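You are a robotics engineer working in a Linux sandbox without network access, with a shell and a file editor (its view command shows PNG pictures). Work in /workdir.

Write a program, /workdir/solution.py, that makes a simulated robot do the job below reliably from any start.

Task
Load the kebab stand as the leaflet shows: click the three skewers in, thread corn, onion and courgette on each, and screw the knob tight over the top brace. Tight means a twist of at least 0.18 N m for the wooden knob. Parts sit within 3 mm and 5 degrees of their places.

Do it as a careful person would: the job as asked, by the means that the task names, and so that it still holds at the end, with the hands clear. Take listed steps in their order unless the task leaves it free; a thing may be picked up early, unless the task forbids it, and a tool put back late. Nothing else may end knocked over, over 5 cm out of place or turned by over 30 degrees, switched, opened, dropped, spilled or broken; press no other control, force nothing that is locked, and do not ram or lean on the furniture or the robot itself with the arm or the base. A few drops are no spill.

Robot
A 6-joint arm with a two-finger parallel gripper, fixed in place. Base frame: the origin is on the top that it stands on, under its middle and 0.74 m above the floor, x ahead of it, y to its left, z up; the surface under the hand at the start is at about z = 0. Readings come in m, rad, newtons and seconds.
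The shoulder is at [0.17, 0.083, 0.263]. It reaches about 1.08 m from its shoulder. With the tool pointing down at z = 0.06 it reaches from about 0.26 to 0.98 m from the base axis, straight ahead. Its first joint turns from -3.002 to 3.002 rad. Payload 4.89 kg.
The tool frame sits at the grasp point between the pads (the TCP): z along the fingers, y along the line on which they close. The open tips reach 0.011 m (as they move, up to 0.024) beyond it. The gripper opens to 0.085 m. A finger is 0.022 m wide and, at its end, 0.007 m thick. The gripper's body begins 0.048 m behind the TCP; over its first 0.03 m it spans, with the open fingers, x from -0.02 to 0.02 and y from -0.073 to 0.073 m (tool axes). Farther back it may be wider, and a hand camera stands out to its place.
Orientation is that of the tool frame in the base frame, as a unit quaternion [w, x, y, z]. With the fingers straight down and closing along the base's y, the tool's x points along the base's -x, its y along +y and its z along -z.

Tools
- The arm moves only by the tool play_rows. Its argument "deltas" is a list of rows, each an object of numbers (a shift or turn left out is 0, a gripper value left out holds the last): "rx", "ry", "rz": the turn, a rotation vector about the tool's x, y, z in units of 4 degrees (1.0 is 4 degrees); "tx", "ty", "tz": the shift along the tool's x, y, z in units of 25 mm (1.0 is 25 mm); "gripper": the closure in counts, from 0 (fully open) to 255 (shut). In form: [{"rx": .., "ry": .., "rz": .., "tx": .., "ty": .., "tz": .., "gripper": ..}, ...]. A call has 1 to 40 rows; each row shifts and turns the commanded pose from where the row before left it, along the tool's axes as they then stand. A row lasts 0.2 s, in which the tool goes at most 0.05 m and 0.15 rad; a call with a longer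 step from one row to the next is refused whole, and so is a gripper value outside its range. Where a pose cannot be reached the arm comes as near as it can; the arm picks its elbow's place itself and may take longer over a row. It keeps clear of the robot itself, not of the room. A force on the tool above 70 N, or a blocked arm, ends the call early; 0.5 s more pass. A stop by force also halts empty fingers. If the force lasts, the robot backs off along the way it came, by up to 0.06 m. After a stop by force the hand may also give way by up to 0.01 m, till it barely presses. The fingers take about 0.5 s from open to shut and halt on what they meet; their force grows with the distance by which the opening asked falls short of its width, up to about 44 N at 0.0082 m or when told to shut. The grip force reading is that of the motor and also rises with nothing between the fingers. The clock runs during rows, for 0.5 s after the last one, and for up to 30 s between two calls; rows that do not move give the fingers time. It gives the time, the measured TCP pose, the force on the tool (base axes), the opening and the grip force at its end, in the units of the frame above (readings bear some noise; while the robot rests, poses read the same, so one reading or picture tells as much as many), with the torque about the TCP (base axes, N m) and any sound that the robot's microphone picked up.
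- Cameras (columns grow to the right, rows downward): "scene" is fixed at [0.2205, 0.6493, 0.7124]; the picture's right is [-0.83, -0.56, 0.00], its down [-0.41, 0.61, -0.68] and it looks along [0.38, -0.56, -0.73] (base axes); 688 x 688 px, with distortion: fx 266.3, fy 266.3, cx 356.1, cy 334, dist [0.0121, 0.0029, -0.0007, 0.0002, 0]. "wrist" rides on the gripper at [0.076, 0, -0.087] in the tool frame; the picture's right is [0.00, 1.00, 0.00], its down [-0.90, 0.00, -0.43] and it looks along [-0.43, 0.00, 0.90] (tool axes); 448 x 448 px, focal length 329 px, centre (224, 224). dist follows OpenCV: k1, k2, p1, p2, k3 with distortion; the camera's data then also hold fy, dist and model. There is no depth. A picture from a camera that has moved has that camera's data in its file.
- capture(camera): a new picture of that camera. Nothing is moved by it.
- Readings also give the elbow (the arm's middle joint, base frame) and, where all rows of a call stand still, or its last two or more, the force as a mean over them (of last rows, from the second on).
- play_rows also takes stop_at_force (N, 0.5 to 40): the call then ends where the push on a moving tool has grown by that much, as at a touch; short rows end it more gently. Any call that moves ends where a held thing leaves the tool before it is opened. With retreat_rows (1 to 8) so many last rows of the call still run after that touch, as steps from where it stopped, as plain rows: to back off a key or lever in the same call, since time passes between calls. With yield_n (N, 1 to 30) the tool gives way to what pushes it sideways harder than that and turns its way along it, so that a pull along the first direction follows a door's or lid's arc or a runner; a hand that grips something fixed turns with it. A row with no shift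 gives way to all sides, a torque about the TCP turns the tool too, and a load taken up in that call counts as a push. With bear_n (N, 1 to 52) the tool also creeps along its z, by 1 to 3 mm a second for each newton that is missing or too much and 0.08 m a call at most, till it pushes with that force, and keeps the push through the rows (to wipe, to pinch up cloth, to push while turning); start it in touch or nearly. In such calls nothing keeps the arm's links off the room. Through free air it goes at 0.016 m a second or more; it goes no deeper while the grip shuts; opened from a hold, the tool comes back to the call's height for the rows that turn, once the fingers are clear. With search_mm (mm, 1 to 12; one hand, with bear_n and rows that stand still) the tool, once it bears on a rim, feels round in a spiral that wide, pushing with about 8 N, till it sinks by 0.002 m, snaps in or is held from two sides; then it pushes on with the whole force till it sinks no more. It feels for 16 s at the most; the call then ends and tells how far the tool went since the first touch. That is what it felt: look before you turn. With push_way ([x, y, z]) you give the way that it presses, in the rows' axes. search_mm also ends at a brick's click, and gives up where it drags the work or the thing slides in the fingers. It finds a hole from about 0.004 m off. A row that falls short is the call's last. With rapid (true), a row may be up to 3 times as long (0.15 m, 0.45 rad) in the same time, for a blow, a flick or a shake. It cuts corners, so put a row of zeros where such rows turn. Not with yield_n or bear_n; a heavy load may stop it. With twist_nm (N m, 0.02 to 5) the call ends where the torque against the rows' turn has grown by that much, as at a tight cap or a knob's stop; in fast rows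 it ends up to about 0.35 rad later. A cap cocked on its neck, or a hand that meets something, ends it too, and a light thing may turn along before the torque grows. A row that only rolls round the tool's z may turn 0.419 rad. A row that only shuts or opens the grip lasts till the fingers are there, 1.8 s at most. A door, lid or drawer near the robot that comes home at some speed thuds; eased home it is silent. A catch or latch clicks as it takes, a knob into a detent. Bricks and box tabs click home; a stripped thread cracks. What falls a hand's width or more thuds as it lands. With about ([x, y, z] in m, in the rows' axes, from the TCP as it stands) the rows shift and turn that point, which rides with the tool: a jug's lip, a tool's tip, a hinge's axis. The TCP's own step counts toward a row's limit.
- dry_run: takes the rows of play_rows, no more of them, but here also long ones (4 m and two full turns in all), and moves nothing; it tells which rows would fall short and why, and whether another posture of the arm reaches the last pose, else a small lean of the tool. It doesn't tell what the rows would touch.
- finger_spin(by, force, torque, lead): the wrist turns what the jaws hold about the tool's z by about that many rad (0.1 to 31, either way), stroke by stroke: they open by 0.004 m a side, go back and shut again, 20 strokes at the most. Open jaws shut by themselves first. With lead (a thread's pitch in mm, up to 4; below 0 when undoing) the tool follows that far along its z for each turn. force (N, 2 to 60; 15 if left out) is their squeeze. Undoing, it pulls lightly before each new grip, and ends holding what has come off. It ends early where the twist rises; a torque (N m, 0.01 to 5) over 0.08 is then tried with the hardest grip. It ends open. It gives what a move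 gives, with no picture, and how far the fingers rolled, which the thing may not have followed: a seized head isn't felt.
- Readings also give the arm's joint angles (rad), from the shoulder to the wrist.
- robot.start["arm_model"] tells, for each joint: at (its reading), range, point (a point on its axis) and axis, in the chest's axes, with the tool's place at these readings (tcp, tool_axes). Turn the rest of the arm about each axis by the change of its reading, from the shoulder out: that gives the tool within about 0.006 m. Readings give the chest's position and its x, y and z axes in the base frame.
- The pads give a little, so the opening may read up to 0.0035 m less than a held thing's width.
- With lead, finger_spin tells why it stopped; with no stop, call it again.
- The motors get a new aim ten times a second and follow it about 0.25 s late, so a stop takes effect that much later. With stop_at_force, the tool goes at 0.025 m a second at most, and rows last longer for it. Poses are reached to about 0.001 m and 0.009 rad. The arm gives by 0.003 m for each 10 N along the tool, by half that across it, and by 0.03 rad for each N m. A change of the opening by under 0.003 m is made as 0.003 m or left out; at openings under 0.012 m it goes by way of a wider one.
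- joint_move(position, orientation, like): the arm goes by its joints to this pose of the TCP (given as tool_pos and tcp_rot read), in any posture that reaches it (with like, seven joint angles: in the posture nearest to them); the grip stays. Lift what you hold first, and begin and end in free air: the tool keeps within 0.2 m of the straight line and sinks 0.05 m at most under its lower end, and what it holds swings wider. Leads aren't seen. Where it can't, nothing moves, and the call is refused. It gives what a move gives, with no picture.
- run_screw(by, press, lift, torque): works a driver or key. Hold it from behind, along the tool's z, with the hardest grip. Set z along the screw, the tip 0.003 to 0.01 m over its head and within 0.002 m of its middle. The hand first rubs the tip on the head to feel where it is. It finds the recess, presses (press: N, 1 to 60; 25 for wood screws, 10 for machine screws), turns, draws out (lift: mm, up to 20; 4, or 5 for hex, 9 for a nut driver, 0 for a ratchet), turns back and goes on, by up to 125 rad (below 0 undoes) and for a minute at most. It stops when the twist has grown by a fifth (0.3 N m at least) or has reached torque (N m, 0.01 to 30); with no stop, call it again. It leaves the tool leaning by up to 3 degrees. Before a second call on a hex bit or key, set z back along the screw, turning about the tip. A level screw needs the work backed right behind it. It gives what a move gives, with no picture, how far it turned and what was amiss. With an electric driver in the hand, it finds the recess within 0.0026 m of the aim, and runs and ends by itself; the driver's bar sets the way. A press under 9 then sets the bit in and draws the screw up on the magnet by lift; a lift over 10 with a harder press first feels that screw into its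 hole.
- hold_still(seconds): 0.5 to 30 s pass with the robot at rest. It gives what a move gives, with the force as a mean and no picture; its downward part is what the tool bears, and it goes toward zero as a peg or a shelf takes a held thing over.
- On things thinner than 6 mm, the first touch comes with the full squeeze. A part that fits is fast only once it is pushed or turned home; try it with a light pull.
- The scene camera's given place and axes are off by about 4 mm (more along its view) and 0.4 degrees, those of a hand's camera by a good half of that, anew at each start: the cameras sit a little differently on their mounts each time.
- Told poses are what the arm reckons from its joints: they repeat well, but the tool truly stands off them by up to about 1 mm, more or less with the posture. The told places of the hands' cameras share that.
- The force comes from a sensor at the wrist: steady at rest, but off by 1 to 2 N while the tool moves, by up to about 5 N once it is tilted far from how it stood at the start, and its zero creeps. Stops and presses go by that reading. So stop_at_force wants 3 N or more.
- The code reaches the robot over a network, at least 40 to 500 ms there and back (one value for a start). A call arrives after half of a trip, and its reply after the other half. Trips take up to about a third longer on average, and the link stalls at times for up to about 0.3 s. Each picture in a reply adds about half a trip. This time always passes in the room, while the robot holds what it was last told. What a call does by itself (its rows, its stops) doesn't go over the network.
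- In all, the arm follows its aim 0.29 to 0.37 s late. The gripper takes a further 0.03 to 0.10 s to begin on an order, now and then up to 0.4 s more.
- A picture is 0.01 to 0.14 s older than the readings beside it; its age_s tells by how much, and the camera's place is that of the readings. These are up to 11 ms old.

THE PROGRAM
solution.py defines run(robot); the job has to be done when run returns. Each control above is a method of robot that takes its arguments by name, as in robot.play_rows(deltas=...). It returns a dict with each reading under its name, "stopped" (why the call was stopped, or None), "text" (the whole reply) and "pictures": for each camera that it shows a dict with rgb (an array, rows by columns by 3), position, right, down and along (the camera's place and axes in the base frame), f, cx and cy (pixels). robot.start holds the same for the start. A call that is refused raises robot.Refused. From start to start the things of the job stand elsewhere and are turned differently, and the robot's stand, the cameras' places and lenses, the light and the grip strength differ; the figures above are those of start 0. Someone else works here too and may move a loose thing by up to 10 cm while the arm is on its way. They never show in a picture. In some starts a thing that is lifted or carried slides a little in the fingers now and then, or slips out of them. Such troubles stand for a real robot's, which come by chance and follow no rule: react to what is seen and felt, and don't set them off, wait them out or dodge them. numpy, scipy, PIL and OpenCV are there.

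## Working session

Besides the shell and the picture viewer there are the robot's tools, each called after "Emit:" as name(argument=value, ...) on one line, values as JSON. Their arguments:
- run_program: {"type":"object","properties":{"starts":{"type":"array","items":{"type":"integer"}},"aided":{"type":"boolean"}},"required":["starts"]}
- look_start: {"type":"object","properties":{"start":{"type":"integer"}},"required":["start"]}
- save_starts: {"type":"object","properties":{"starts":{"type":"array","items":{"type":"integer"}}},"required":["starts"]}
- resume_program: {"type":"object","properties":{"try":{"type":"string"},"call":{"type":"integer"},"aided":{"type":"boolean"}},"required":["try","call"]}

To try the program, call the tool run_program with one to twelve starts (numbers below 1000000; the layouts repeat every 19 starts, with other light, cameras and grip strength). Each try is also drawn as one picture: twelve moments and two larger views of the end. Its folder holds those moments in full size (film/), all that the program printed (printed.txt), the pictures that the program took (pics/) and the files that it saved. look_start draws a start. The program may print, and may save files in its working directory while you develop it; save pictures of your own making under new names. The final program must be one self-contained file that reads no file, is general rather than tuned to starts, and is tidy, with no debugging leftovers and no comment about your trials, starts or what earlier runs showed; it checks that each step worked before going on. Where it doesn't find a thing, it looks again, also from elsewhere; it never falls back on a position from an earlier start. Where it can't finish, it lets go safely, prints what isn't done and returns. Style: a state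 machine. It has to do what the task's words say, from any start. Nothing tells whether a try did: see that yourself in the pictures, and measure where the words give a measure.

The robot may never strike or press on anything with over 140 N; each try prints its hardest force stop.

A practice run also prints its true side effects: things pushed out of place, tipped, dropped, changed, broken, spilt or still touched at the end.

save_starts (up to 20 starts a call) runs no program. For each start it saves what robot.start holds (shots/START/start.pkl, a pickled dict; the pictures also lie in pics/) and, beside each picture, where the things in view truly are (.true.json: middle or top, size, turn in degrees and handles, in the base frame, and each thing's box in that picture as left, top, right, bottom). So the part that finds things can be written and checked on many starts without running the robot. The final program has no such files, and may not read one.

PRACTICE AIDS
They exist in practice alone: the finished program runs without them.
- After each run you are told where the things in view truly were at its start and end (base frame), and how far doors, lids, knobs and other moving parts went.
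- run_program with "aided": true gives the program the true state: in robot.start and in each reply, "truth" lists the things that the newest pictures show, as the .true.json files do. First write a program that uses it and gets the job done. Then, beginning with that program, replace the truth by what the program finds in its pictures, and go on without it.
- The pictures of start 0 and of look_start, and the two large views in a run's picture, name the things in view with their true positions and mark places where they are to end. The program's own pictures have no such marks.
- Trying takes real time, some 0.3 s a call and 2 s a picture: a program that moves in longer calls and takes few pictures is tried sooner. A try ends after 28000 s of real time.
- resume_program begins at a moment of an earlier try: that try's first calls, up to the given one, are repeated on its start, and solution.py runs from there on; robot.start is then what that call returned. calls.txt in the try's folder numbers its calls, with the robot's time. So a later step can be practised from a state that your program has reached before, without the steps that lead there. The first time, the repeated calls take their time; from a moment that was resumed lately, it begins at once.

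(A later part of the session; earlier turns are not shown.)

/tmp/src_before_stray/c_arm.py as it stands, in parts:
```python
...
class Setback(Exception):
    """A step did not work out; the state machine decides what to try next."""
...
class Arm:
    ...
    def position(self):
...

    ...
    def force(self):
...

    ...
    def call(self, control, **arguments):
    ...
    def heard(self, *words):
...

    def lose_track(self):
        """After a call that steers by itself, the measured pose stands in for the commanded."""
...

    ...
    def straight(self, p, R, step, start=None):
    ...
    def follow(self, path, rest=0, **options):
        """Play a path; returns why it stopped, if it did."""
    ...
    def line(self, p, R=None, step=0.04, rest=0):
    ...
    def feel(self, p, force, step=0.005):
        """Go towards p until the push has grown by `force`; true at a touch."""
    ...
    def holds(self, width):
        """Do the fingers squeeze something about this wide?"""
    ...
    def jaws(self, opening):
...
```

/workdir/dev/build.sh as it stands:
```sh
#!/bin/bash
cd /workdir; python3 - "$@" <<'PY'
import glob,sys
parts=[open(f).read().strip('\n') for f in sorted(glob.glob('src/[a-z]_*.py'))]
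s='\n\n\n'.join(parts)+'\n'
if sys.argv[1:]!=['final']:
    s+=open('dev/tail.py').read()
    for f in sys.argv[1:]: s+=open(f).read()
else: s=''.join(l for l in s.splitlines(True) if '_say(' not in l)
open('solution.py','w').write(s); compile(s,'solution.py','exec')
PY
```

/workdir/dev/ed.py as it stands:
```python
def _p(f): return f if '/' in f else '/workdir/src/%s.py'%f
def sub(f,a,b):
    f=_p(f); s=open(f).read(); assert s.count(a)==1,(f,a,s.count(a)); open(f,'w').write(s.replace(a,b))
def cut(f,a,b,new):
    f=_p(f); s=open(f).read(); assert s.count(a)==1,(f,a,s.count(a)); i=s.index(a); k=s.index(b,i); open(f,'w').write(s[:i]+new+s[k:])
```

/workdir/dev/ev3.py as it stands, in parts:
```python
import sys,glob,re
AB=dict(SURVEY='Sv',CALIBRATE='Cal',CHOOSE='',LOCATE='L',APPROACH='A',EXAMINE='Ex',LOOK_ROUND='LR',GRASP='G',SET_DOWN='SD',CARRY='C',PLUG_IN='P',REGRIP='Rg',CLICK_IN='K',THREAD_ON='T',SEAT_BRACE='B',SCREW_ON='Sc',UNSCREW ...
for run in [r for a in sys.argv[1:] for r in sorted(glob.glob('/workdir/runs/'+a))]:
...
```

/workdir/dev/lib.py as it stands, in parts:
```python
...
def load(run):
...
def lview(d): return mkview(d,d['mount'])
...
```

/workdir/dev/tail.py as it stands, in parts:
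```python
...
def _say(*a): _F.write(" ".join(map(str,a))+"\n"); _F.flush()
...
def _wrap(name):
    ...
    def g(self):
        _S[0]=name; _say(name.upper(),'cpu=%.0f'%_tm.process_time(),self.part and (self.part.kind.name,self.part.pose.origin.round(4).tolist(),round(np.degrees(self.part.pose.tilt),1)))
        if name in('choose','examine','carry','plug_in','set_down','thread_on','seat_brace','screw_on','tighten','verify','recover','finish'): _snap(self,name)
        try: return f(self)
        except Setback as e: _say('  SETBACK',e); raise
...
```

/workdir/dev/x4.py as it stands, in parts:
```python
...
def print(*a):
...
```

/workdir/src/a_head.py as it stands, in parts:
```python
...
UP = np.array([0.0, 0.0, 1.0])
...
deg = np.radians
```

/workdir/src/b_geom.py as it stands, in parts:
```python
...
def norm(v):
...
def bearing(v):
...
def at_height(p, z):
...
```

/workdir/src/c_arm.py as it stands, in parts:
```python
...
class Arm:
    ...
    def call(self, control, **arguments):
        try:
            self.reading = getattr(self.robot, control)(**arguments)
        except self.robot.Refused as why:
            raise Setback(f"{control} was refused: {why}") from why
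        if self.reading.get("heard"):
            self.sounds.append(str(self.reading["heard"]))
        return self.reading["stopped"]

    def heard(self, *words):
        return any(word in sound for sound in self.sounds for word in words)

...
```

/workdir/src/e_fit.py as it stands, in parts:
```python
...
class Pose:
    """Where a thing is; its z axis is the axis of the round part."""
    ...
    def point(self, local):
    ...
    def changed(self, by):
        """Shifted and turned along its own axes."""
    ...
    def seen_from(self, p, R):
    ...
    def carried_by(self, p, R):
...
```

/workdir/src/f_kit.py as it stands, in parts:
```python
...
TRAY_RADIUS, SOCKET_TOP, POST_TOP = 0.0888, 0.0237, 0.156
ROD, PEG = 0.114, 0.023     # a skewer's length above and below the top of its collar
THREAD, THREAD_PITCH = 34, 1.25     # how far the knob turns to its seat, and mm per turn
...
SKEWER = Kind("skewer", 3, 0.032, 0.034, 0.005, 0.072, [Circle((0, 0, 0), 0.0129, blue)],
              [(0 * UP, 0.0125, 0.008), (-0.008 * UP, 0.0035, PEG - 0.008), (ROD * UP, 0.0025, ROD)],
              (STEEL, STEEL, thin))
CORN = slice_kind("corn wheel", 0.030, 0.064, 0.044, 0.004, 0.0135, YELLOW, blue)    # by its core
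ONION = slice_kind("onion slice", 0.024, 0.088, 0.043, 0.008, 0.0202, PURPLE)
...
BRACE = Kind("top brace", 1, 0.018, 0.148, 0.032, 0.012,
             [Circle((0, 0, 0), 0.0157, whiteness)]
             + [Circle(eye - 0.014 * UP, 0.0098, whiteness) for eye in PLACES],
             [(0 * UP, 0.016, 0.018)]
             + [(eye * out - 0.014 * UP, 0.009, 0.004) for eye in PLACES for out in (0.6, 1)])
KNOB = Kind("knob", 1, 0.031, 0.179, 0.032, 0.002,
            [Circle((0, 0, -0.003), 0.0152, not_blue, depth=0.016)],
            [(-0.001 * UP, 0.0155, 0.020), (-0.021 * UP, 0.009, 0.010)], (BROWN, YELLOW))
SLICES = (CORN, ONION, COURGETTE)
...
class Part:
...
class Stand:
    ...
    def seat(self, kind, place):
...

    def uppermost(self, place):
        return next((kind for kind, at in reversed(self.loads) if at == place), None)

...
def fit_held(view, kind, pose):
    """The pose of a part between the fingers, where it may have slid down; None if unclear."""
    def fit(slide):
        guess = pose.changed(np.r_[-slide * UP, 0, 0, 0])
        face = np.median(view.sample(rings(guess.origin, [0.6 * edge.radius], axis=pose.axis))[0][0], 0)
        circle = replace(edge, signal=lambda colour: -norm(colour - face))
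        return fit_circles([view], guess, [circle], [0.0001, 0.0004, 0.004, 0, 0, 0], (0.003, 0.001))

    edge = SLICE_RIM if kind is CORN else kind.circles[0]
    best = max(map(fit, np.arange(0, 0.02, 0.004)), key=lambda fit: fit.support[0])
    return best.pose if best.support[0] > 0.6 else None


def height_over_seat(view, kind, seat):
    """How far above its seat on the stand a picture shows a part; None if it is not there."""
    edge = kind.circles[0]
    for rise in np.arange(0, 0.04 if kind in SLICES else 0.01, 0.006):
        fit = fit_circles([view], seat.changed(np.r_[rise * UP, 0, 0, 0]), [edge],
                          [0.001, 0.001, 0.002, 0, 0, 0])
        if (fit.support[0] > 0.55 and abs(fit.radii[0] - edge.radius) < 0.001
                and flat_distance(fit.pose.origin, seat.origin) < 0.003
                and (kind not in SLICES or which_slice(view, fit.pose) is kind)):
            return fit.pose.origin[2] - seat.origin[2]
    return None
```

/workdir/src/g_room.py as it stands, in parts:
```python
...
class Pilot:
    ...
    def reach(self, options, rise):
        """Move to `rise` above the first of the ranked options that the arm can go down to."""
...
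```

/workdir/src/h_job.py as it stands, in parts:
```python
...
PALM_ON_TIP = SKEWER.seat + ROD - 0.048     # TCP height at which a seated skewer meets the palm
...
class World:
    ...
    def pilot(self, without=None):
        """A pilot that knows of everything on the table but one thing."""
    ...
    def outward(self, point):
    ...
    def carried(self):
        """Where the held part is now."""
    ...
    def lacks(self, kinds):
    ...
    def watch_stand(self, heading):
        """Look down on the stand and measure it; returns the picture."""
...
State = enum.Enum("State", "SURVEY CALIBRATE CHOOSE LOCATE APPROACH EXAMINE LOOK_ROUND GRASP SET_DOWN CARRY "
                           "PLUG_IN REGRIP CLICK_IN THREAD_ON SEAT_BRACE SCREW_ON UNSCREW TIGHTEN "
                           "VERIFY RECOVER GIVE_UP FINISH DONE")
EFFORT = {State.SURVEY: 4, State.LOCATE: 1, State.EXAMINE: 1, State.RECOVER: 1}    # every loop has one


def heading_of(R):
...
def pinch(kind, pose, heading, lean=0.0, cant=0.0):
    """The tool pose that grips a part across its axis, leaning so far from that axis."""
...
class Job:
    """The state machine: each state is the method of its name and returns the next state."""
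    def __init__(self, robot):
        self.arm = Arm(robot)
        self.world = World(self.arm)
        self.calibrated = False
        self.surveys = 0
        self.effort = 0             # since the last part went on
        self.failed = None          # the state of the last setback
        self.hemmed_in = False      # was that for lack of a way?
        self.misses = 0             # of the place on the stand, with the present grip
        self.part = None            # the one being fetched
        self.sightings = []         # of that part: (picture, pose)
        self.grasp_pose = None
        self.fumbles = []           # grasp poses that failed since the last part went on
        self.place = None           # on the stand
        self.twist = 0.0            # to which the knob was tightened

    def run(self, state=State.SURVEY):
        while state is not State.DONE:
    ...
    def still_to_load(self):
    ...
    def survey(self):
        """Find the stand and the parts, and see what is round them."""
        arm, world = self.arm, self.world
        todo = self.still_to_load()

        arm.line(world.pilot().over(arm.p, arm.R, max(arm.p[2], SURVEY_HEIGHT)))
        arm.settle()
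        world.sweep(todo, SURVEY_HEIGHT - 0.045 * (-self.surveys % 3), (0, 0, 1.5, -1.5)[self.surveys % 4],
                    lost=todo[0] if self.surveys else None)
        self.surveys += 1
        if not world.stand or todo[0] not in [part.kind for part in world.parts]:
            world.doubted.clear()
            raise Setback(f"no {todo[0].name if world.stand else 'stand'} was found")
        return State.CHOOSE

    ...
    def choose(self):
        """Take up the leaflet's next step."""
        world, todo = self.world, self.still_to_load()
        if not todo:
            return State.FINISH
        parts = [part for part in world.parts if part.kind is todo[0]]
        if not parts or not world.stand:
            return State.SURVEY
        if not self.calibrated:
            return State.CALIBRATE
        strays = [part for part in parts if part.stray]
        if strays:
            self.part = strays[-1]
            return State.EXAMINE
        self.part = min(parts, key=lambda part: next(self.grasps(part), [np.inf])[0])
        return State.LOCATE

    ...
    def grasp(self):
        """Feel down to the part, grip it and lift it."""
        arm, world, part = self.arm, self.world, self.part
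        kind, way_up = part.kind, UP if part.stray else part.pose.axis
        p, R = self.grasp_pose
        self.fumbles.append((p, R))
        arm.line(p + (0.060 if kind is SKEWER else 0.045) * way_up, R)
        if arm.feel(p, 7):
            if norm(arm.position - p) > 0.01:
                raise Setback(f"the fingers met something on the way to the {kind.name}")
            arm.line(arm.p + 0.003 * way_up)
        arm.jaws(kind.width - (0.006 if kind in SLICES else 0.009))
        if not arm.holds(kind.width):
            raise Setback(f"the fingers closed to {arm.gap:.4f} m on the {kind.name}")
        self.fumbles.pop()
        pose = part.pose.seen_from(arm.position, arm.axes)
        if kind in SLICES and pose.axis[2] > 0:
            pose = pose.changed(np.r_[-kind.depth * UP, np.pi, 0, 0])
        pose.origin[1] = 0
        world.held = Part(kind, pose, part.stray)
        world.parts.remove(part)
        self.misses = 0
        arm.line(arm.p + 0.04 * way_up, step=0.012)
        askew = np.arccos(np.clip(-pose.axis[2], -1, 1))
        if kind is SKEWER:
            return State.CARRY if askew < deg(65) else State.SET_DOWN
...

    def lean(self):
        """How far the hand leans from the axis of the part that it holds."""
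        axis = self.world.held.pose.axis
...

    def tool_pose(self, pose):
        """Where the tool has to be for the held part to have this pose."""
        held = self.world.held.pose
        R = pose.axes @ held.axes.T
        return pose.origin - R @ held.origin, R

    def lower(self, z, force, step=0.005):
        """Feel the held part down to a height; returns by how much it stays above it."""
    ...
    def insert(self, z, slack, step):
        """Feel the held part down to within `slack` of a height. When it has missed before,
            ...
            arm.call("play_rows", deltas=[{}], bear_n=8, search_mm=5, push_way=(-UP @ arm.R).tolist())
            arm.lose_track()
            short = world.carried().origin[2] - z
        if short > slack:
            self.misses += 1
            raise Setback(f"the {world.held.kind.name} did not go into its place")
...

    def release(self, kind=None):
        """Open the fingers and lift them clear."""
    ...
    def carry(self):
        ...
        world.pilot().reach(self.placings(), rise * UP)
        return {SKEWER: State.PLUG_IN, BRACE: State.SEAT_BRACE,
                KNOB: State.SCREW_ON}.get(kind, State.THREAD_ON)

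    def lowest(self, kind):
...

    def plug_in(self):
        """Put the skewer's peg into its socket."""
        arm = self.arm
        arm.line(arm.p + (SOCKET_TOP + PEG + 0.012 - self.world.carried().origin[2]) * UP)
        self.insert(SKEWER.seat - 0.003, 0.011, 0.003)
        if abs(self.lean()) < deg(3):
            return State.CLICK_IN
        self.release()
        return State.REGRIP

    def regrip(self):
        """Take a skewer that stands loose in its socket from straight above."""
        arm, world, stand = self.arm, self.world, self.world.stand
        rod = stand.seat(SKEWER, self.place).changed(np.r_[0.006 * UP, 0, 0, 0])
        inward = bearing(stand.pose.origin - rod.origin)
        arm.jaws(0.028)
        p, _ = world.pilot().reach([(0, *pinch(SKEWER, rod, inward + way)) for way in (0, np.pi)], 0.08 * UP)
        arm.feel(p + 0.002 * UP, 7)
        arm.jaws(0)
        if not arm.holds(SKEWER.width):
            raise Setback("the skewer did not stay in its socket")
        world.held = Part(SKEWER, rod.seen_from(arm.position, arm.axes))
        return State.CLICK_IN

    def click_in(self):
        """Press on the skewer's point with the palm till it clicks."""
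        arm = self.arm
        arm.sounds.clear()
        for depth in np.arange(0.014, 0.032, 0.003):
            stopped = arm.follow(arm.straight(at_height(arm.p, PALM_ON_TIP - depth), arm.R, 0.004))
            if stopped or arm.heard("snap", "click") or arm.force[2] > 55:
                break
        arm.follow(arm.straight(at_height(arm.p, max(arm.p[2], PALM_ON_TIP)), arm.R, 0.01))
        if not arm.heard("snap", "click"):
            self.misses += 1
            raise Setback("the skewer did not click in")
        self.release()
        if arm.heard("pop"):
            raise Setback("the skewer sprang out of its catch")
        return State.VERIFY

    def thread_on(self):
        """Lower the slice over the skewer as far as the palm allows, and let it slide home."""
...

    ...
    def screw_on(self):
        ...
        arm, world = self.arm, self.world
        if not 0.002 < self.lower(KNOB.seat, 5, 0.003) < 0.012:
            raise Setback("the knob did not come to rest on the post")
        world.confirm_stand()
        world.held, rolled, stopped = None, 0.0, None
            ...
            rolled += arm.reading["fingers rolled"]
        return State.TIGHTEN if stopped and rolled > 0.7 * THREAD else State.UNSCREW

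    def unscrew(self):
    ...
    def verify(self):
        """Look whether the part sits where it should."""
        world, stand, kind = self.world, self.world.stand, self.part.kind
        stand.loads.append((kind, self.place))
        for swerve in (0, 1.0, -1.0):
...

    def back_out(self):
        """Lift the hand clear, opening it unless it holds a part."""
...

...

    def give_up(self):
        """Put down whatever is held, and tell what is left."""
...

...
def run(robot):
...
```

View /workdir/dev/v.png

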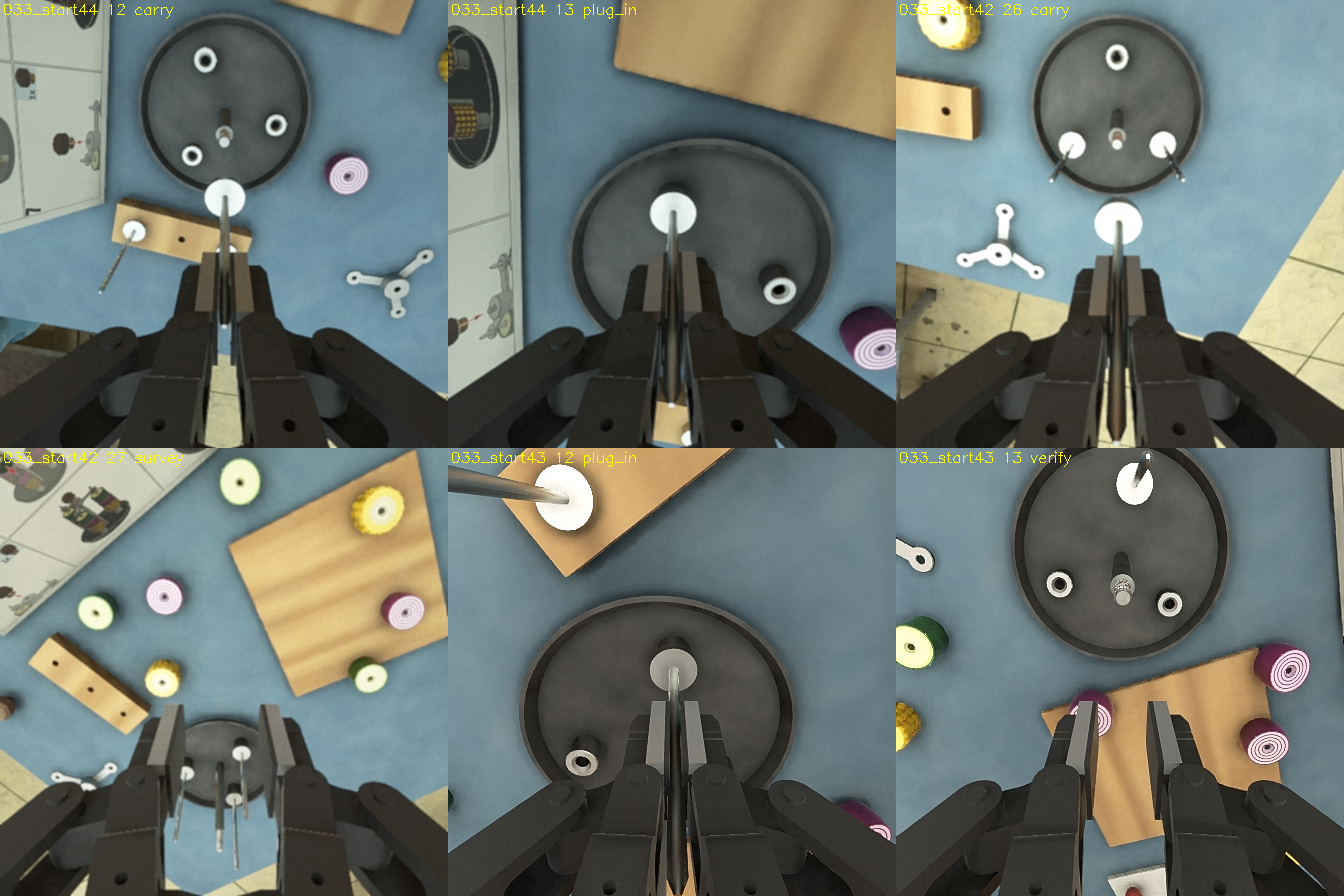

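```bash
cd /workdir && python3 - <<'E'
exec(open('dev/ed.py').read())
sub('c_arm','''            self.sounds.append(str(self.reading["heard"]))
''','''            self.sounds.append(str(self.reading["heard"]))
        if "left the tool" in (self.reading["stopped"] or ""):
            self.lose_track()
            raise Setback("the part has slipped out")
''')
sub('f_kit','np.arange(0, 0.02, 0.004)), key','np.arange(0, 0.06 if kind is SKEWER else 0.02, 0.004)), key')
sub('f_kit','''    def uppermost(self, place):''','''    def free_places(self, kind):
        return [place for place in (range(3) if kind.count == 3 else [None])
                if (kind, place) not in self.loads]

    def uppermost(self, place):''')
sub('f_kit','np.arange(0, 0.04 if kind in SLICES else 0.01, 0.006)','np.arange(0, 0.04 if kind in SLICES else 0.02, 0.006)')
sub('h_job','''"PLUG_IN REGRIP CLICK_IN THREAD_ON SEAT_BRACE SCREW_ON UNSCREW TIGHTEN "
                           "VERIFY RECOVER GIVE_UP FINISH DONE")
''','''"PLUG_IN REGRIP CLICK_IN THREAD_ON SEAT_BRACE SCREW_ON UNSCREW TIGHTEN "
                           "VERIFY INSPECT RECOVER GIVE_UP FINISH DONE")
FITTING = {SKEWER: State.PLUG_IN, BRACE: State.SEAT_BRACE, KNOB: State.SCREW_ON,
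           **dict.fromkeys(SLICES, State.THREAD_ON)}
''')
sub('h_job','''        self.place = None           # on the stand
''','''        self.place = None           # on the stand
        self.rise = 0.0             # of a part that sits loose there, above its seat
''')
sub('h_job','''        if not parts or not world.stand:
            return State.SURVEY
''','''        if not parts or not world.stand:
            return State.INSPECT if self.calibrated else State.SURVEY
''')
sub('h_job','''        arm.line(arm.p + 0.04 * way_up, step=0.012)
''','''        if part.stray:
            self.try_weight()
        arm.line(arm.p + 0.04 * way_up, step=0.012)
''')
sub('h_job','''    def lean(self):''','''    def try_weight(self):
        """Raise the held part a little, and let go of it if the stand comes along."""
        arm = self.arm
        arm.line(arm.p + 0.008 * UP, step=0.004, rest=3)
        if arm.force[2] < -7:
            arm.line(arm.p - 0.008 * UP, step=0.004)
            self.release()
            raise Setback("the part is fast in the stand")

    def lean(self):''')
sub('h_job','''        self.place = None
        if kind.count == 3:
            self.place = next(k for k in range(3) if (kind, k) not in stand.loads)
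''','''        self.place = stand.free_places(kind)[0]
''')
sub('h_job','''        return {SKEWER: State.PLUG_IN, BRACE: State.SEAT_BRACE,
                KNOB: State.SCREW_ON}.get(kind, State.THREAD_ON)
''','''        return FITTING[kind]
''')
cut('h_job','    def plug_in(self):','    def thread_on(self):','''    def plug_in(self):
        """Put the skewer's peg into its socket."""
        self.arm.sounds.clear()
        if self.lower(SOCKET_TOP + PEG + 0.012, 6) > 0.004:
            self.misses += 1
            raise Setback("the skewer met something above its socket")
        self.insert(SKEWER.seat - 0.003, 0.011, 0.003)
        if abs(self.lean()) < deg(3):
            return State.CLICK_IN
        self.release()
        self.rise = 0.006
        return State.REGRIP

    def regrip(self):
        """Take a part that sits loose in its place from straight above."""
        arm, world, stand, kind = self.arm, self.world, self.world.stand, self.still_to_load()[0]
        pose = stand.seat(kind, self.place).changed(np.r_[self.rise * UP, 0, 0, 0])
        inward = bearing(stand.pose.origin - pose.origin)
        arm.jaws(kind.width + 0.022)
        p, _ = world.pilot().reach([(0, *pinch(kind, pose, inward + way)) for way in (0, np.pi)], 0.08 * UP)
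        arm.feel(p, 7)
        self.squeeze(kind)
        arm.sounds.clear()
        world.held = Part(kind, pose.seen_from(arm.position, arm.axes))
        return State.CLICK_IN if kind is SKEWER else FITTING[kind]

    def click_in(self):
        """Press on the skewer's point with the palm till it clicks, or proves to be home."""
        arm = self.arm
        for depth in np.arange(0.014, 0.032, 0.003):
            if (arm.heard("snap", "click") or arm.force[2] > 55
                    or arm.follow(arm.straight(at_height(arm.p, PALM_ON_TIP - depth), arm.R, 0.004))):
                break
        home = arm.heard("snap", "click") or arm.force[2] > 45 and abs(arm.position[2] - PALM_ON_TIP) < 0.002
        arm.follow(arm.straight(at_height(arm.p, max(arm.position[2], PALM_ON_TIP)), arm.R, 0.01))
        if not home:
            self.misses += 1
            raise Setback("the skewer did not click in")
        self.release()
        if arm.heard("pop"):
            raise Setback("the skewer sprang out of its catch")
        return State.VERIFY

''')
sub('h_job','''        arm.jaws(kind.width - (0.006 if kind in SLICES else 0.009))
        if not arm.holds(kind.width):
            raise Setback(f"the fingers closed to {arm.gap:.4f} m on the {kind.name}")
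''','''        self.squeeze(kind)
''')
sub('h_job','''    def try_weight(self):''','''    def squeeze(self, kind):
        """Close the fingers on a part; on food, gently."""
        self.arm.jaws(kind.width - (0.006 if kind in SLICES else 0.009))
        if not self.arm.holds(kind.width):
            raise Setback(f"the fingers closed to {self.arm.gap:.4f} m on the {kind.name}")

    def try_weight(self):''')
sub('h_job','''world, stand, kind = self.world, self.world.stand, self.part.kind
        stand.loads.append''','''world, stand, kind = self.world, self.world.stand, self.still_to_load()[0]
        stand.loads.append''')
sub('h_job','''    def back_out(self):''','''    def inspect(self):
        """A part has gone astray: see first whether it is on the stand."""
        world, stand, kind = self.world, self.world.stand, self.still_to_load()[0]
        with contextlib.suppress(Setback):
            view = world.watch_stand(world.outward(stand.pose.origin) + np.sin(self.effort))
            for self.place in stand.free_places(kind):
                self.rise = height_over_seat(view, kind, stand.seat(kind, self.place))
                _say("inspect", self.place, self.rise)
                if self.rise is not None:
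                    return State.VERIFY if kind in (CORN, ONION) else State.REGRIP
        return State.SURVEY

    def back_out(self):''')
sub('h_job','''        arm.lose_track()
        hang = ''','''        arm.lose_track()
        if world.held:
            self.try_weight()
        hang = ''')
cut('h_job','''        held = self.world.held
        self.back_out()''','    def give_up(self):','''        world = self.world
        self.back_out()
        if world.held:
            return State.SET_DOWN if self.misses > 1 or self.failed is State.SET_DOWN else State.CARRY
        if self.failed is State.TIGHTEN:
            return State.TIGHTEN
        if self.hemmed_in and self.failed in (State.APPROACH, State.EXAMINE):
            return State.LOOK_ROUND
        astray = self.calibrated and world.lacks([kind for kind in self.still_to_load() if kind is self.part.kind])
        return State.INSPECT if astray else State.CHOOSE

''')
sub('dev/ev3.py',"VERIFY='V',","VERIFY='V',INSPECT='In',")
sub('dev/tail.py',"'verify','recover'","'verify','inspect','recover'")
E
grep -n "def recover" -A16 src/h_job.py
```

```text
697:    def recover(self):
698-        """Go on with the part if it is still in the hand; look for it at once if it fell."""
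699-        world = self.world
700-        self.back_out()
701-        if world.held:
702-            return State.SET_DOWN if self.misses > 1 or self.failed is State.SET_DOWN else State.CARRY
703-        if self.failed is State.TIGHTEN:
704-            return State.TIGHTEN
705-        if self.hemmed_in and self.failed in (State.APPROACH, State.EXAMINE):
706-            return State.LOOK_ROUND
707-        astray = self.calibrated and world.lacks([kind for kind in self.still_to_load() if kind is self.part.kind])
708-        return State.INSPECT if astray else State.CHOOSE
709-
710-    def give_up(self):
711-        """Put down whatever is held, and tell what is left."""
712-        for _ in range(3):
713-            try:
```

```bash
cd /workdir && python3 - <<'E'
exec(open('dev/ed.py').read())
sub('h_job','''        astray = self.calibrated and world.lacks([kind for kind in self.still_to_load() if kind is self.part.kind])
''','''        todo = self.still_to_load()
        astray = self.calibrated and world.lacks([kind for kind in todo if kind is todo[0]])
''')
sub('h_job','''        if not 0.002 < self.lower(KNOB.seat, 5, 0.003) < 0.012:
            raise Setback("the knob did not come to rest on the post")
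''','''        rise = self.lower(KNOB.seat, 5, 0.003)
        _say("knob rise", rise)
        if rise > 0.012:
            self.misses += 1
            raise Setback("the knob did not go onto the post")
''')
sub('h_job','''        return State.TIGHTEN if stopped and rolled > 0.7 * THREAD else State.UNSCREW
''','''        expected = min(THREAD, 2 * np.pi * 1000 * rise / THREAD_PITCH)
        return State.TIGHTEN if stopped and rolled > expected - 11 else State.UNSCREW
''')
E
grep -A3 "^SCREW_ON" runs/033_start4[0356]/log.txt | grep play | cut -c1-170
cat > dev/t_held.py <<'E'
exec(open('/workdir/dev/lib.py').read())
for r in sorted(glob.glob('/workdir/runs/033_*'))+sorted(glob.glob('/workdir/runs/027_start3[0-6]')):
    L=load(r.split('/')[-1])['log']; o=[]
    for i,d in enumerate(L):
        if d['tag']=='carry' and d['held'][0]=='skewer' and i<30:
            e=Pose(*d['held'][1:]).carried_by(d['p'],d['R']); s=fit_held(lview(d),SKEWER,e)
            T=min([t for t in d['truth'] if t['name']=='steel skewer'] or [dict(centre=[0,0,0])],key=lambda t:norm(t['centre']-e.point([0,0,.0455])))
            o.append('%d:%s/%.0f'%(i,'%.0f'%(1e3*(e.origin-s.origin)@e.axis) if s else None,1e3*(e.point([0,0,.0455])-T['centre'])@e.axis))
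    print(r.split('/')[-1],*o)
E
python3 dev/t_held.py
```

```text
runs/033_start40/log.txt-  #410 play_ n=7 {'stop_at_force': 5} t=623 p=[0.6249, -0.2799, 0.1875] F=[-1.0, 0.3, 0.4] T=[-0.06, -0.11, 0.0] gap=0.0316/36  stopped in row 7:
runs/033_start43/log.txt-  #427 play_ n=7 {'stop_at_force': 5} t=561 p=[0.7272, -0.2941, 0.187] F=[0.3, -0.4, 0.6] T=[0.03, 0.08, 0.03] gap=0.0320/37  stopped in row 7: F
runs/033_start45/log.txt-  #418 play_ n=7 {'stop_at_force': 5} t=497 p=[0.6434, -0.3615, 0.1876] F=[-0.2, 0.4, 1.0] T=[-0.07, 0.0, 0.01] gap=0.0320/43  stopped in row 7: 
runs/033_start46/log.txt-  #417 play_ n=7 {'stop_at_force': 5} t=557 p=[0.6821, -0.2899, 0.187] F=[0.4, 0.0, 1.1] T=[0.01, 0.01, 0.01] gap=0.0317/41  stopped in row 7: FO
033_start38 12:0/-0 17:-0/-0 22:-3/-3
033_start39 12:1/1 17:-1/-0 22:3/-0
033_start40 12:-1/-0 17:1/-0 22:2/1
033_start41 13:-1/1 18:-2/-0 23:-2/-0
033_start42 11:-1/-1 16:-0/0 22:8/0 26:0/-0
033_start43 11:-2/0 16:-0/0 21:-2/-0
033_start44 12:36/35 14:None/-4 15:None/-4 16:None/-4 17:None/-4 18:None/-4 19:None/-3 20:None/-3 21:None/-3 22:None/-3 23:None/-2 24:None/-3 25:None/-2 26:None/-2 27:None/-2 28:None/-1 29:None/-1
033_start45 15:0/-1 20:-0/0 25:0/0
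033_start46 13:1/-1 18:0/-0 23:0/-1
033_start48 12:-0/0 17:0/0 22:-0/0
027_start30 14:3/2 19:-1/-0 24:-2/-1
027_start31 16:0/-0 21:-0/-0
027_start32 12:-0/-0 17:1/-0 22:-0/-1
027_start33 12:-2/-0 19:-0/0
027_start34 12:0/-1 17:0/-0 22:-2/-0
027_start35 12:0/-0 17:1/-1 22:-0/0
027_start36 11:0/1 16:0/-0
```

```bash
cd /workdir && cat > dev/x5.py <<'E'

# practice harness: let go of parts over their places; misjudge a skewer's slide
_P={'skewer':1,'corn wheel':0.34,'onion slice':0.34,'courgette slice':0.5,'top brace':1,'knob':1}
_print=print
def print(*a):
    _say('PRINT',*a)
    if not re.match('[a-z_]+: ',str(a[0])): _print(*a)
def _prepare(j):
    arm=j.arm; w=j.world; rng=np.random.default_rng(int(_tm.time()*1000)%2**32); done=set(); lower=Job.lower
    def lower2(self,z,force,step=0.005):
        n=len(w.stand.loads); k=w.held.kind; first=n not in done; done.add(n)
        if arm.robot.n>1400: raise SystemError
        if first and n==0:
            d=rng.uniform(0.006,0.035); _say('DROP misjudge %.3f'%d); w.held.pose.origin[2]-=d
        elif first and rng.random()<_P[k.name]:
            low={SKEWER:0.046,KNOB:0.189}.get(k,0.15+k.depth); now=w.carried().origin[2]
            h=low+(now-low)*rng.random()**2
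            arm.line(arm.p+(h-now)*UP,step=0.02); arm.jaws(k.width+0.012); _say('DROP',k.name,'%.3f'%(h-low))
            arm.call('hold_still',seconds=1); raise Setback('dropped')
        return lower(self,z,force,step)
    Job.lower=lower2
    j.run()
E
dev/build.sh dev/x5.py; python3 dev/smoke.py
```

```text
smoke ok
```

Emit:
run_program(starts=[49,50,51,52], aided=true)

```text
start 49: the program ran to its end; ended at 1162 s after 657 calls; force stops 0; side effects: none; picture: runs/034_start49/film.png
truly, at the start (base frame, m): kebab stand middle [0.632, -0.294, 0.078], turned -179.0 degrees; corn wheel middle [0.614, -0.082, 0.015], turned 82.0 degrees; corn wheel middle [0.3, -0.275, 0.023], turned 15.0 degrees; corn wheel middle [0.292, -0.471, 0.015], turned 96.0 degrees; onion slice middle [0.276, -0.161, 0.019], turned 2.0 degrees; onion slice middle [0.508, -0.059, 0.012], turned 156.0 degrees; onion slice middle [0.616, -0.428, 0.012], turned -80.0 degrees; courgette slice middle [0.365, -0.376, 0.022], turned 11.0 degrees; courgette slice middle [0.269, -0.349, 0.022], turned -119.0 degrees; courgette slice middle [0.535, -0.156, 0.014], turned 75.0 degrees; top brace middle [0.894, -0.16, 0.009], turned -13.0 degrees; steel skewer middle [0.767, -0.301, 0.078], turned -176.0 degrees; steel skewer middle [0.771, -0.356, 0.078], turned -176.0 degrees; steel skewer middle [0.775, -0.411, 0.078], turned -176.0 degrees; wooden knob middle [0.709, -0.052, 0.016], turned -35.0 degrees; vegetable board middle [0.375, -0.282, 0.004], turned 175.0 degrees
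truly, at the end (base frame, m): kebab stand middle [0.633, -0.295, 0.078], turned -178.0 degrees; corn wheel middle [0.631, -0.241, 0.049], turned 4.0 degrees; corn wheel middle [0.679, -0.32, 0.049], turned -121.0 degrees; corn wheel middle [0.588, -0.323, 0.049], turned -148.0 degrees; onion slice middle [0.631, -0.242, 0.076], turned 71.0 degrees; onion slice middle [0.679, -0.32, 0.076], turned -31.0 degrees; onion slice middle [0.588, -0.322, 0.076], turned 54.0 degrees; courgette slice middle [0.68, -0.32, 0.102], turned -126.0 degrees; courgette slice middle [0.631, -0.242, 0.102], turned -150.0 degrees; courgette slice middle [0.588, -0.323, 0.102], turned 132.0 degrees; top brace middle [0.622, -0.301, 0.138], turned -60.0 degrees; steel skewer middle [0.631, -0.242, 0.08], turned 111.0 degrees; steel skewer middle [0.68, -0.32, 0.08], turned 26.0 degrees; steel skewer middle [0.588, -0.323, 0.08], turned -66.0 degrees; wooden knob middle [0.633, -0.295, 0.163], turned 79.0 degrees; leaflet middle [0.605, -0.564, 0.133], turned -180.0 degrees
The stand is loaded; the knob was tightened to 0.34 N m.
loads 14

start 50: the program ran to its end; ended at 1355 s after 654 calls; force stops 0; side effects: none; picture: runs/034_start50/film.png
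truly, at the start (base frame, m): kebab stand middle [0.625, -0.28, 0.078], turned -180.0 degrees; corn wheel middle [0.478, -0.204, 0.023], turned 180.0 degrees; corn wheel middle [0.281, -0.269, 0.02], turned -147.0 degrees; corn wheel middle [0.274, -0.191, 0.019], turned -128.0 degrees; onion slice middle [0.388, -0.185, 0.02], turned -90.0 degrees; onion slice middle [0.573, -0.09, 0.012], turned 91.0 degrees; onion slice middle [0.471, -0.103, 0.012], turned -134.0 degrees; courgette slice middle [0.409, -0.264, 0.022], turned -26.0 degrees; courgette slice middle [0.317, -0.458, 0.014], turned 57.0 degrees; courgette slice middle [0.213, -0.381, 0.014], turned -168.0 degrees; top brace middle [0.852, -0.18, 0.009], turned -125.0 degrees; steel skewer middle [0.766, -0.314, 0.078], turned -157.0 degrees; steel skewer middle [0.787, -0.365, 0.078], turned -157.0 degrees; steel skewer middle [0.809, -0.415, 0.078], turned -157.0 degrees; vegetable board middle [0.403, -0.28, 0.004], turned 180.0 degrees; chorizo sausage middle [0.168, -0.175, 0.02], turned -85.0 degrees
truly, at the end (base frame, m): kebab stand middle [0.627, -0.281, 0.078], turned 180.0 degrees; corn wheel middle [0.673, -0.308, 0.049], turned 17.0 degrees; corn wheel middle [0.628, -0.228, 0.049], turned 155.0 degrees; corn wheel middle [0.581, -0.308, 0.049], turned -75.0 degrees; onion slice middle [0.627, -0.228, 0.076], turned -151.0 degrees; onion slice middle [0.673, -0.308, 0.076], turned -97.0 degrees; onion slice middle [0.581, -0.308, 0.076], turned -94.0 degrees; courgette slice middle [0.627, -0.228, 0.102], turned -76.0 degrees; courgette slice middle [0.673, -0.308, 0.102], turned -83.0 degrees; courgette slice middle [0.58, -0.308, 0.102], turned -69.0 degrees; top brace middle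 [0.627, -0.268, 0.138], turned 179.0 degrees; steel skewer middle [0.581, -0.308, 0.08], turned -77.0 degrees; steel skewer middle [0.627, -0.228, 0.08], turned 138.0 degrees; steel skewer middle [0.673, -0.308, 0.08], turned 29.0 degrees; wooden knob middle [0.627, -0.281, 0.163], turned -98.0 degrees; leaflet middle [0.604, -0.566, 0.133], turned 179.0 degrees
The stand is loaded; the knob was tightened to 0.23 N m.
loads 14

start 51: the program ran to its end; ended at 1138 s after 789 calls; force stops 0; side effects: none; picture: runs/034_start51/film.png
truly, at the start (base frame, m): kebab stand middle [0.683, -0.322, 0.078], turned 179.0 degrees; corn wheel middle [0.701, -0.085, 0.015], turned -100.0 degrees; corn wheel middle [0.379, -0.15, 0.019], turned -144.0 degrees; corn wheel middle [0.542, -0.12, 0.015], turned 145.0 degrees; onion slice middle [0.457, -0.221, 0.02], turned 143.0 degrees; onion slice middle [0.505, -0.04, 0.012], turned -124.0 degrees; onion slice middle [0.52, -0.43, 0.012], turned -9.0 degrees; courgette slice middle [0.309, -0.411, 0.014], turned -20.0 degrees; courgette slice middle [0.362, -0.257, 0.022], turned 171.0 degrees; courgette slice middle [0.39, -0.465, 0.014], turned 105.0 degrees; top brace middle [0.932, -0.2, 0.009], turned 18.0 degrees; steel skewer middle [0.82, -0.295, 0.078], turned -180.0 degrees; steel skewer middle [0.82, -0.35, 0.078], turned -180.0 degrees; steel skewer middle [0.82, -0.405, 0.078], turned -180.0 degrees; wooden knob middle [0.947, -0.432, 0.016], turned 95.0 degrees; vegetable board middle [0.453, -0.28, 0.004], turned -180.0 degrees
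truly, at the end (base frame, m): kebab stand middle [0.679, -0.322, 0.078], turned 179.0 degrees; corn wheel middle [0.724, -0.35, 0.049], turned 69.0 degrees; corn wheel middle [0.633, -0.347, 0.049], turned -93.0 degrees; corn wheel middle [0.68, -0.269, 0.049], turned 59.0 degrees; onion slice middle [0.724, -0.35, 0.076], turned -16.0 degrees; onion slice middle [0.68, -0.268, 0.076], turned 165.0 degrees; onion slice middle [0.633, -0.347, 0.076], turned 101.0 degrees; courgette slice middle [0.68, -0.268, 0.102], turned -49.0 degrees; courgette slice middle [0.724, -0.35, 0.102], turned 15.0 degrees; courgette slice middle [0.633, -0.347, 0.102], turned 178.0 degrees; top brace middle [0.691, -0.316, 0.033], turned 175.0 degrees; steel skewer middle [0.68, -0.269, 0.08], turned 106.0 degrees; steel skewer middle [0.724, -0.349, 0.08], turned 27.0 degrees; steel skewer middle [0.632, -0.347, 0.08], turned -84.0 degrees; wooden knob middle [0.947, -0.432, 0.016], turned 95.0 degrees; skewer block middle [0.82, -0.35, 0.012], turned -180.0 degrees
Not done: top brace, knob
loads 12

start 52: the program ran to its end; ended at 949 s after 600 calls; force stops 0; side effects: none; picture: runs/034_start52/film.png
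truly, at the start (base frame, m): kebab stand middle [0.214, 0.589, 0.078], turned 89.0 degrees; corn wheel middle [0.424, 0.293, 0.015], turned -57.0 degrees; corn wheel middle [0.382, 0.648, 0.015], turned -106.0 degrees; corn wheel middle [0.412, 0.565, 0.015], turned 133.0 degrees; onion slice middle [0.273, 0.456, 0.02], turned -26.0 degrees; onion slice middle [0.226, 0.209, 0.012], turned 88.0 degrees; onion slice middle [0.369, 0.16, 0.012], turned 80.0 degrees; courgette slice middle [0.143, 0.362, 0.022], turned 120.0 degrees; courgette slice middle [0.284, 0.371, 0.022], turned 73.0 degrees; courgette slice middle [0.347, 0.453, 0.022], turned 114.0 degrees; top brace middle [0.109, 0.807, 0.009], turned -158.0 degrees; steel skewer middle [0.305, 0.762, 0.078], turned -106.0 degrees; steel skewer middle [0.358, 0.747, 0.078], turned -106.0 degrees; steel skewer middle [0.411, 0.732, 0.078], turned -106.0 degrees; wooden knob middle [0.298, 0.833, 0.016], turned 135.0 degrees; knurled nut middle [0.385, 0.09, 0.008], turned -90.0 degrees
truly, at the end (base frame, m): kebab stand middle [0.214, 0.589, 0.078], turned 89.0 degrees; corn wheel middle [0.267, 0.587, 0.049], turned 76.0 degrees; corn wheel middle [0.186, 0.544, 0.049], turned -45.0 degrees; corn wheel middle [0.19, 0.635, 0.049], turned 44.0 degrees; onion slice middle [0.189, 0.635, 0.076], turned -120.0 degrees; onion slice middle [0.187, 0.544, 0.076], turned 49.0 degrees; onion slice middle [0.267, 0.588, 0.076], turned -123.0 degrees; courgette slice middle [0.186, 0.544, 0.102], turned 96.0 degrees; courgette slice middle [0.268, 0.588, 0.102], turned 179.0 degrees; courgette slice middle [0.189, 0.636, 0.102], turned -9.0 degrees; top brace middle [0.208, 0.6, 0.138], turned -153.0 degrees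; steel skewer middle [0.189, 0.635, 0.08], turned 124.0 degrees; steel skewer middle [0.267, 0.587, 0.08], turned 44.0 degrees; steel skewer middle [0.187, 0.543, 0.08], turned -78.0 degrees; wooden knob middle [0.214, 0.589, 0.163], turned -119.0 degrees; skewer block middle [0.359, 0.747, 0.012], turned -106.0 degrees
The stand is loaded; the knob was tightened to 0.33 N m.
loads 14
```

```bash
cd /workdir && python3 dev/ev3.py '034_*' | cut -c1-420; grep -h "^inspect\|^knob rise" runs/034_start5[01]/log.txt | tr '\n' ';' | cut -c1-900; echo; grep -n -A12 "DROP top" runs/034_start51/log.txt | cut -c1-170
```

```text
== 034_start49
 0: Sv Cal L A G C P DROP(misjudge 0.025 #51 p12) !(skewer did not go into its place #53 p12) !(part is fast in stand #57 p12) In Rg K V
 1: L A G C P DROP(skewer 0.039 #102 p17) In Rg K V
 2: L A G C P DROP(skewer 0.106 #143 p22) In Rg K V
 3: L A G C T DROP(corn 0.008 #183 p27) In V
 5: L A G !(fingers closed to 0.0376 m on corn wheel #231 p36) L A G C T DROP(corn 0.007 #255 p39) In V
 7: L A G C T DROP(onion 0.003 #322 p50) In V
 9: L A G C T DROP(courgette 0.011 #387 p62) In Rg T V
 10: L A G C T DROP(courgette 0.003 #428 p68) In Rg T V
 11: L A G C T DROP(courgette 0.008 #469 p74) In Rg T V
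 12: L A G C B DROP(top 0.005 #510 p80) In Rg B V
 13: L A G C Sc DROP(knob 0.004 #551 p86) In Sv Ex <[0.51,-0.358,0.016] d=[-0.2,1.2,-1.4] tilt 90/90> G SD L A G C Sc Ti twists [0.0, 0.08, 0.11, 0.14, 0.15, 0.21, 0.25, 0.32, 0.36] V
== 034_start50
 0: Sv Cal L A G C P DROP(misjudge 0.014 #60 p15) !(skewer did not go into its place #62 p15) !(part is fast in stand #66 p15) In Rg K V
 1: L A G C P DROP(skewer 0.000 #111 p20) In Rg K V
 2: L A G C P DROP(skewer 0.068 #152 p25) In Rg K V
 3: L A G !(fingers closed to 0.0380 m on corn wheel #184 p29) L A G C T V
 4: L Ex !(a close look did not show corn wheel #232 p40) L A G C T V
 5: L A G C T DROP(corn 0.000 #294 p50) In V
 8: L A G C T DROP(onion 0.001 #377 p65) In V
 12: L A G C B DROP(top 0.001 #486 p85) In Rg B V
 13: L A !(place is out of reach #510 p89) LR L A G SD L A G C Sc DROP(knob 0.000 #567 p98) In Rg Sc Ti twists [0.0, 0.08, 0.1, 0.1, 0.11, 0.15, 0.21, 0.22, 0.17, 0.17, 0.23, 0.23, 0.19, 0.13, 0.19] V
== 034_start51
 0: Sv Cal L A G C P DROP(misjudge 0.033 #54 p13) !(skewer met something above its socket #55 p13) C P K V
 1: L A G C P DROP(skewer 0.008 #97 p19) In Rg K V
 2: L A G C P DROP(skewer 0.005 #138 p24) In Rg K V
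 3: L A G C T DROP(corn 0.000 #179 p29) In V
 4: L A G C T DROP(corn 0.001 #210 p34) In V
 6: L A G C T DROP(onion 0.012 #271 p45) In V
 9: L A G C T DROP(courgette 0.014 #354 p60) In Rg T V
 11: L A G C T DROP(courgette 0.002 #421 p71) In Rg T V
 12: UNFINISHED L A G C B DROP(top 0.009 #462 p77) In Rg B !(top brace did not go into its place #476 p78) C B !(top brace did not go into its place #487 p79) SD L A G C !(part has slipped out #511 p81) In Sv !(no top brace was found #587 p105) In Sv !(no top brace was found #644 p122) In Sv !(no top brace was found #690 p136) In Sv !(no top brace was found #739 p151) In Sv !(no top brace was found #782 p164) In GIVE
== 034_start52
 0: Sv Cal L A G C P DROP(misjudge 0.009 #45 p10) !(skewer did not go into its place #47 p10) C P K V
 1: L A G C P DROP(skewer 0.097 #87 p16) In Rg K V
 2: L A G C P DROP(skewer 0.000 #127 p21) In Rg K V
 3: L A G C T DROP(corn 0.010 #168 p26) In V
 4: L A G !(fingers closed to 0.0374 m on corn wheel #190 p30) L A G C T V
 7: L A G C T DROP(onion 0.002 #291 p47) In V
 8: L A G C T DROP(onion 0.001 #328 p52) In V
 9: L A G C T DROP(courgette 0.000 #359 p57) In Rg T V
 10: L A G C T DROP(courgette 0.000 #400 p63) In Rg T V
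 12: L A G !(part has slipped out #459 p73) In Sv L A G C B DROP(top 0.001 #491 p78) In Rg B V
 13: L A G C Sc DROP(knob 0.005 #532 p84) In Rg Sc Ti twists [0.0, 0.05, 0.12, 0.12, 0.1, 0.18, 0.17, 0.27, 0.31, 0.36] V
inspect 0 -0.00035800564560288517;inspect 1 3.821301642233793e-05;inspect 2 -3.449155814082977e-05;inspect 2 3.839443288482236e-05;inspect 2 -7.843809287474968e-05;inspect None 0.00013332643449176507;inspect None 0.007499588736716717;knob rise 0.00749958873671655;inspect 1 9.330689293422789e-05;inspect 2 -0.00011664492687250144;inspect 0 -0.00039267280840060703;inspect 1 -0.00043477857185401925;inspect 0 -0.00011917580442777354;inspect 0 -0.00010066595152409541;inspect 2 -8.778178355631217e-05;inspect None 0.009226588185841184;inspect None None;inspect None None;inspect None None;inspect None None;inspect None None;inspect None None;

564:DROP top brace 0.009
565-  #463 hold_ n=0 {'seconds': 1} t=646 p=[0.6834, -0.3224, 0.1883] F=[-0.1, 1.1, -0.3] T=[-0.19, -0.02, -0.01] gap=0.0439/0  
566-  SETBACK dropped
567-PRINT seat_brace: dropped
568-RECOVER cpu=48 ('top brace', [0.9279, -0.1876, 0.018], np.float64(0.0))
569-  #464 play_ n=1  t=647 p=[0.6834, -0.3224, 0.1883] F=[0.0, 1.1, -0.5] T=[-0.18, 0.0, -0.02] gap=0.0598/0  
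570-  #465 play_ n=1  t=648 p=[0.6831, -0.3222, 0.2003] F=[-0.3, 1.3, -0.5] T=[-0.21, -0.04, -0.02] gap=0.0598/0  
571-  #466 joint n=0  t=649 p=[0.6833, -0.3221, 0.2011] F=[-0.3, 1.2, -0.7] T=[-0.2, -0.03, -0.02] gap=0.0598/0  
572-INSPECT cpu=48 ('top brace', [0.9279, -0.1876, 0.018], np.float64(0.0))
573-  #468 play_ n=17  t=654 p=[0.7206, -0.3053, 0.2112] F=[-0.3, 1.2, 0.1] T=[-0.18, -0.04, -0.01] gap=0.0598/0  
574-  #469 pic 78 
575-inspect None 0.009226588185841184
576-REGRIP cpu=48 ('top brace', [0.9279, -0.1876, 0.018], np.float64(0.0))
```

```bash
cd /workdir && sed -n '/^TIGHTEN/,/^twists/p' runs/034_start50/log.txt | grep -v err | awk '{for(i=1;i<=NF;i++){if($i~/^T=/){t=$(i+2)}; if($i~/^F=/){f=$i $(i+1) $(i+2)}; if($i~/^gap/){g=$i}}; printf "%s %s %s %s%s", $2, t, (($2=="play_")?f:""), (($2=="play_")?g:""), ((NR%4==0)?"\n":" | ")}' | cut -c1-200; echo; grep -B4 "fingers closed to 0.03" runs/034_*/log.txt | grep "#" | cut -c6-170;  sed -n '/#505 /,/#513 /p' runs/034_start51/log.txt | cut -c1-170
```

```text
cpu=164    | play_ 0.01] F=[-1.4,0.8,0.3] gap=0.0476/0 | hold_ 0.01]   | hold_ 0.0]  
hold_ 0.0]   | play_ 0.02] F=[-1.3,0.9,0.2] gap=0.0316/24 | play_ 0.04] F=[-3.6,2.2,9.3] gap=0.0316/23 | play_ 0.11] F=[-2.9,2.7,9.1] gap=0.0316/22
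hold_ 0.1]   | hold_ 0.08]   | hold_ 0.07]   | play_ 0.13] F=[-3.6,2.3,9.3] gap=0.0316/23
hold_ 0.11]   | hold_ 0.1]   | hold_ 0.09]   | play_ 0.16] F=[-3.4,2.7,9.7] gap=0.0316/23
hold_ 0.12]   | hold_ 0.11]   | hold_ 0.09]   | play_ 0.18] F=[-3.3,2.7,9.3] gap=0.0316/23
hold_ 0.15]   | hold_ 0.11]   | hold_ 0.09]   | play_ 0.25] F=[-3.9,2.8,9.8] gap=0.0316/22
hold_ 0.19]   | hold_ 0.15]   | hold_ 0.12]   | play_ 0.31] F=[-4.0,2.7,9.4] gap=0.0320/23
hold_ 0.26]   | hold_ 0.2]   | hold_ 0.18]   | play_ 0.34] F=[-3.3,2.2,6.9] gap=0.0320/23
hold_ 0.27]   | hold_ 0.22]   | hold_ 0.19]   | play_ 0.27] F=[-3.8,1.0,6.2] gap=0.0320/22
hold_ 0.21]   | hold_ 0.17]   | hold_ 0.14]   | play_ 0.26] F=[-2.7,-0.1,6.3] gap=0.0312/22
hold_ 0.19]   | hold_ 0.17]   | hold_ 0.15]   | play_ 0.39] F=[-2.9,2.2,5.0] gap=0.0316/23
hold_ 0.28]   | hold_ 0.23]   | hold_ 0.2]   | play_ 0.38] F=[-2.9,1.3,4.6] gap=0.0316/23
hold_ 0.28]   | hold_ 0.23]   | hold_ 0.19]   | play_ 0.29] F=[-3.3,1.4,4.8] gap=0.0320/23
hold_ 0.23]   | hold_ 0.19]   | hold_ 0.17]   | play_ 0.23] F=[-1.8,2.2,3.6] gap=0.0316/23
hold_ 0.17]   | hold_ 0.14]   | hold_ 0.11]   | play_ 0.42] F=[-2.1,1.2,2.8] gap=0.0316/22
hold_ 0.22]   | hold_ 0.19]   | hold_ 0.17]   | [0.0, 0.17]  

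034_start49/log.txt-  #229 play_ n=1  t=301 p=[0.2904, -0.4706, 0.079] F=[0.6, -0.4, 1.0] T=[0.07, 0.08, 0.02] gap=0.0616/0  
034_start49/log.txt-  #230 play_ n=9 {'stop_at_force': 7} t=304 p=[0.2901, -0.4709, 0.034] F=[0.6, -0.7, 0.4] T=[0.1, 0.07, 0.04] gap=0.0616/0  
034_start49/log.txt-  #231 play_ n=1  t=305 p=[0.2901, -0.4709, 0.0339] F=[0.4, -0.9, 0.9] T=[0.13, 0.04, 0.03] gap=0.0376/0  
034_start50/log.txt-  #182 play_ n=1  t=316 p=[0.478, -0.2044, 0.087] F=[-0.5, 0.2, 0.2] T=[-0.04, -0.08, 0.0] gap=0.0620/0  
034_start50/log.txt-  #183 play_ n=9 {'stop_at_force': 7} t=319 p=[0.4779, -0.2043, 0.0418] F=[0.2, 0.3, 0.2] T=[-0.03, 0.02, 0.01] gap=0.0620/0  
034_start50/log.txt-  #184 play_ n=1  t=321 p=[0.478, -0.2043, 0.0418] F=[-0.2, 0.5, 0.0] T=[-0.07, -0.04, 0.01] gap=0.0380/0  
034_start52/log.txt-  #188 play_ n=1  t=271 p=[0.3797, 0.6477, 0.0806] F=[-0.3, 0.3, 0.0] T=[-0.04, -0.05, 0.01] gap=0.0616/0  
034_start52/log.txt-  #189 play_ n=9 {'stop_at_force': 7} t=274 p=[0.3799, 0.6481, 0.0353] F=[0.2, 0.6, -0.3] T=[-0.09, 0.01, 0.01] gap=0.0616/0  
034_start52/log.txt-  #190 play_ n=1  t=275 p=[0.3799, 0.6481, 0.0352] F=[0.0, 0.7, -0.2] T=[-0.1, -0.02, 0.0] gap=0.0374/0  
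```

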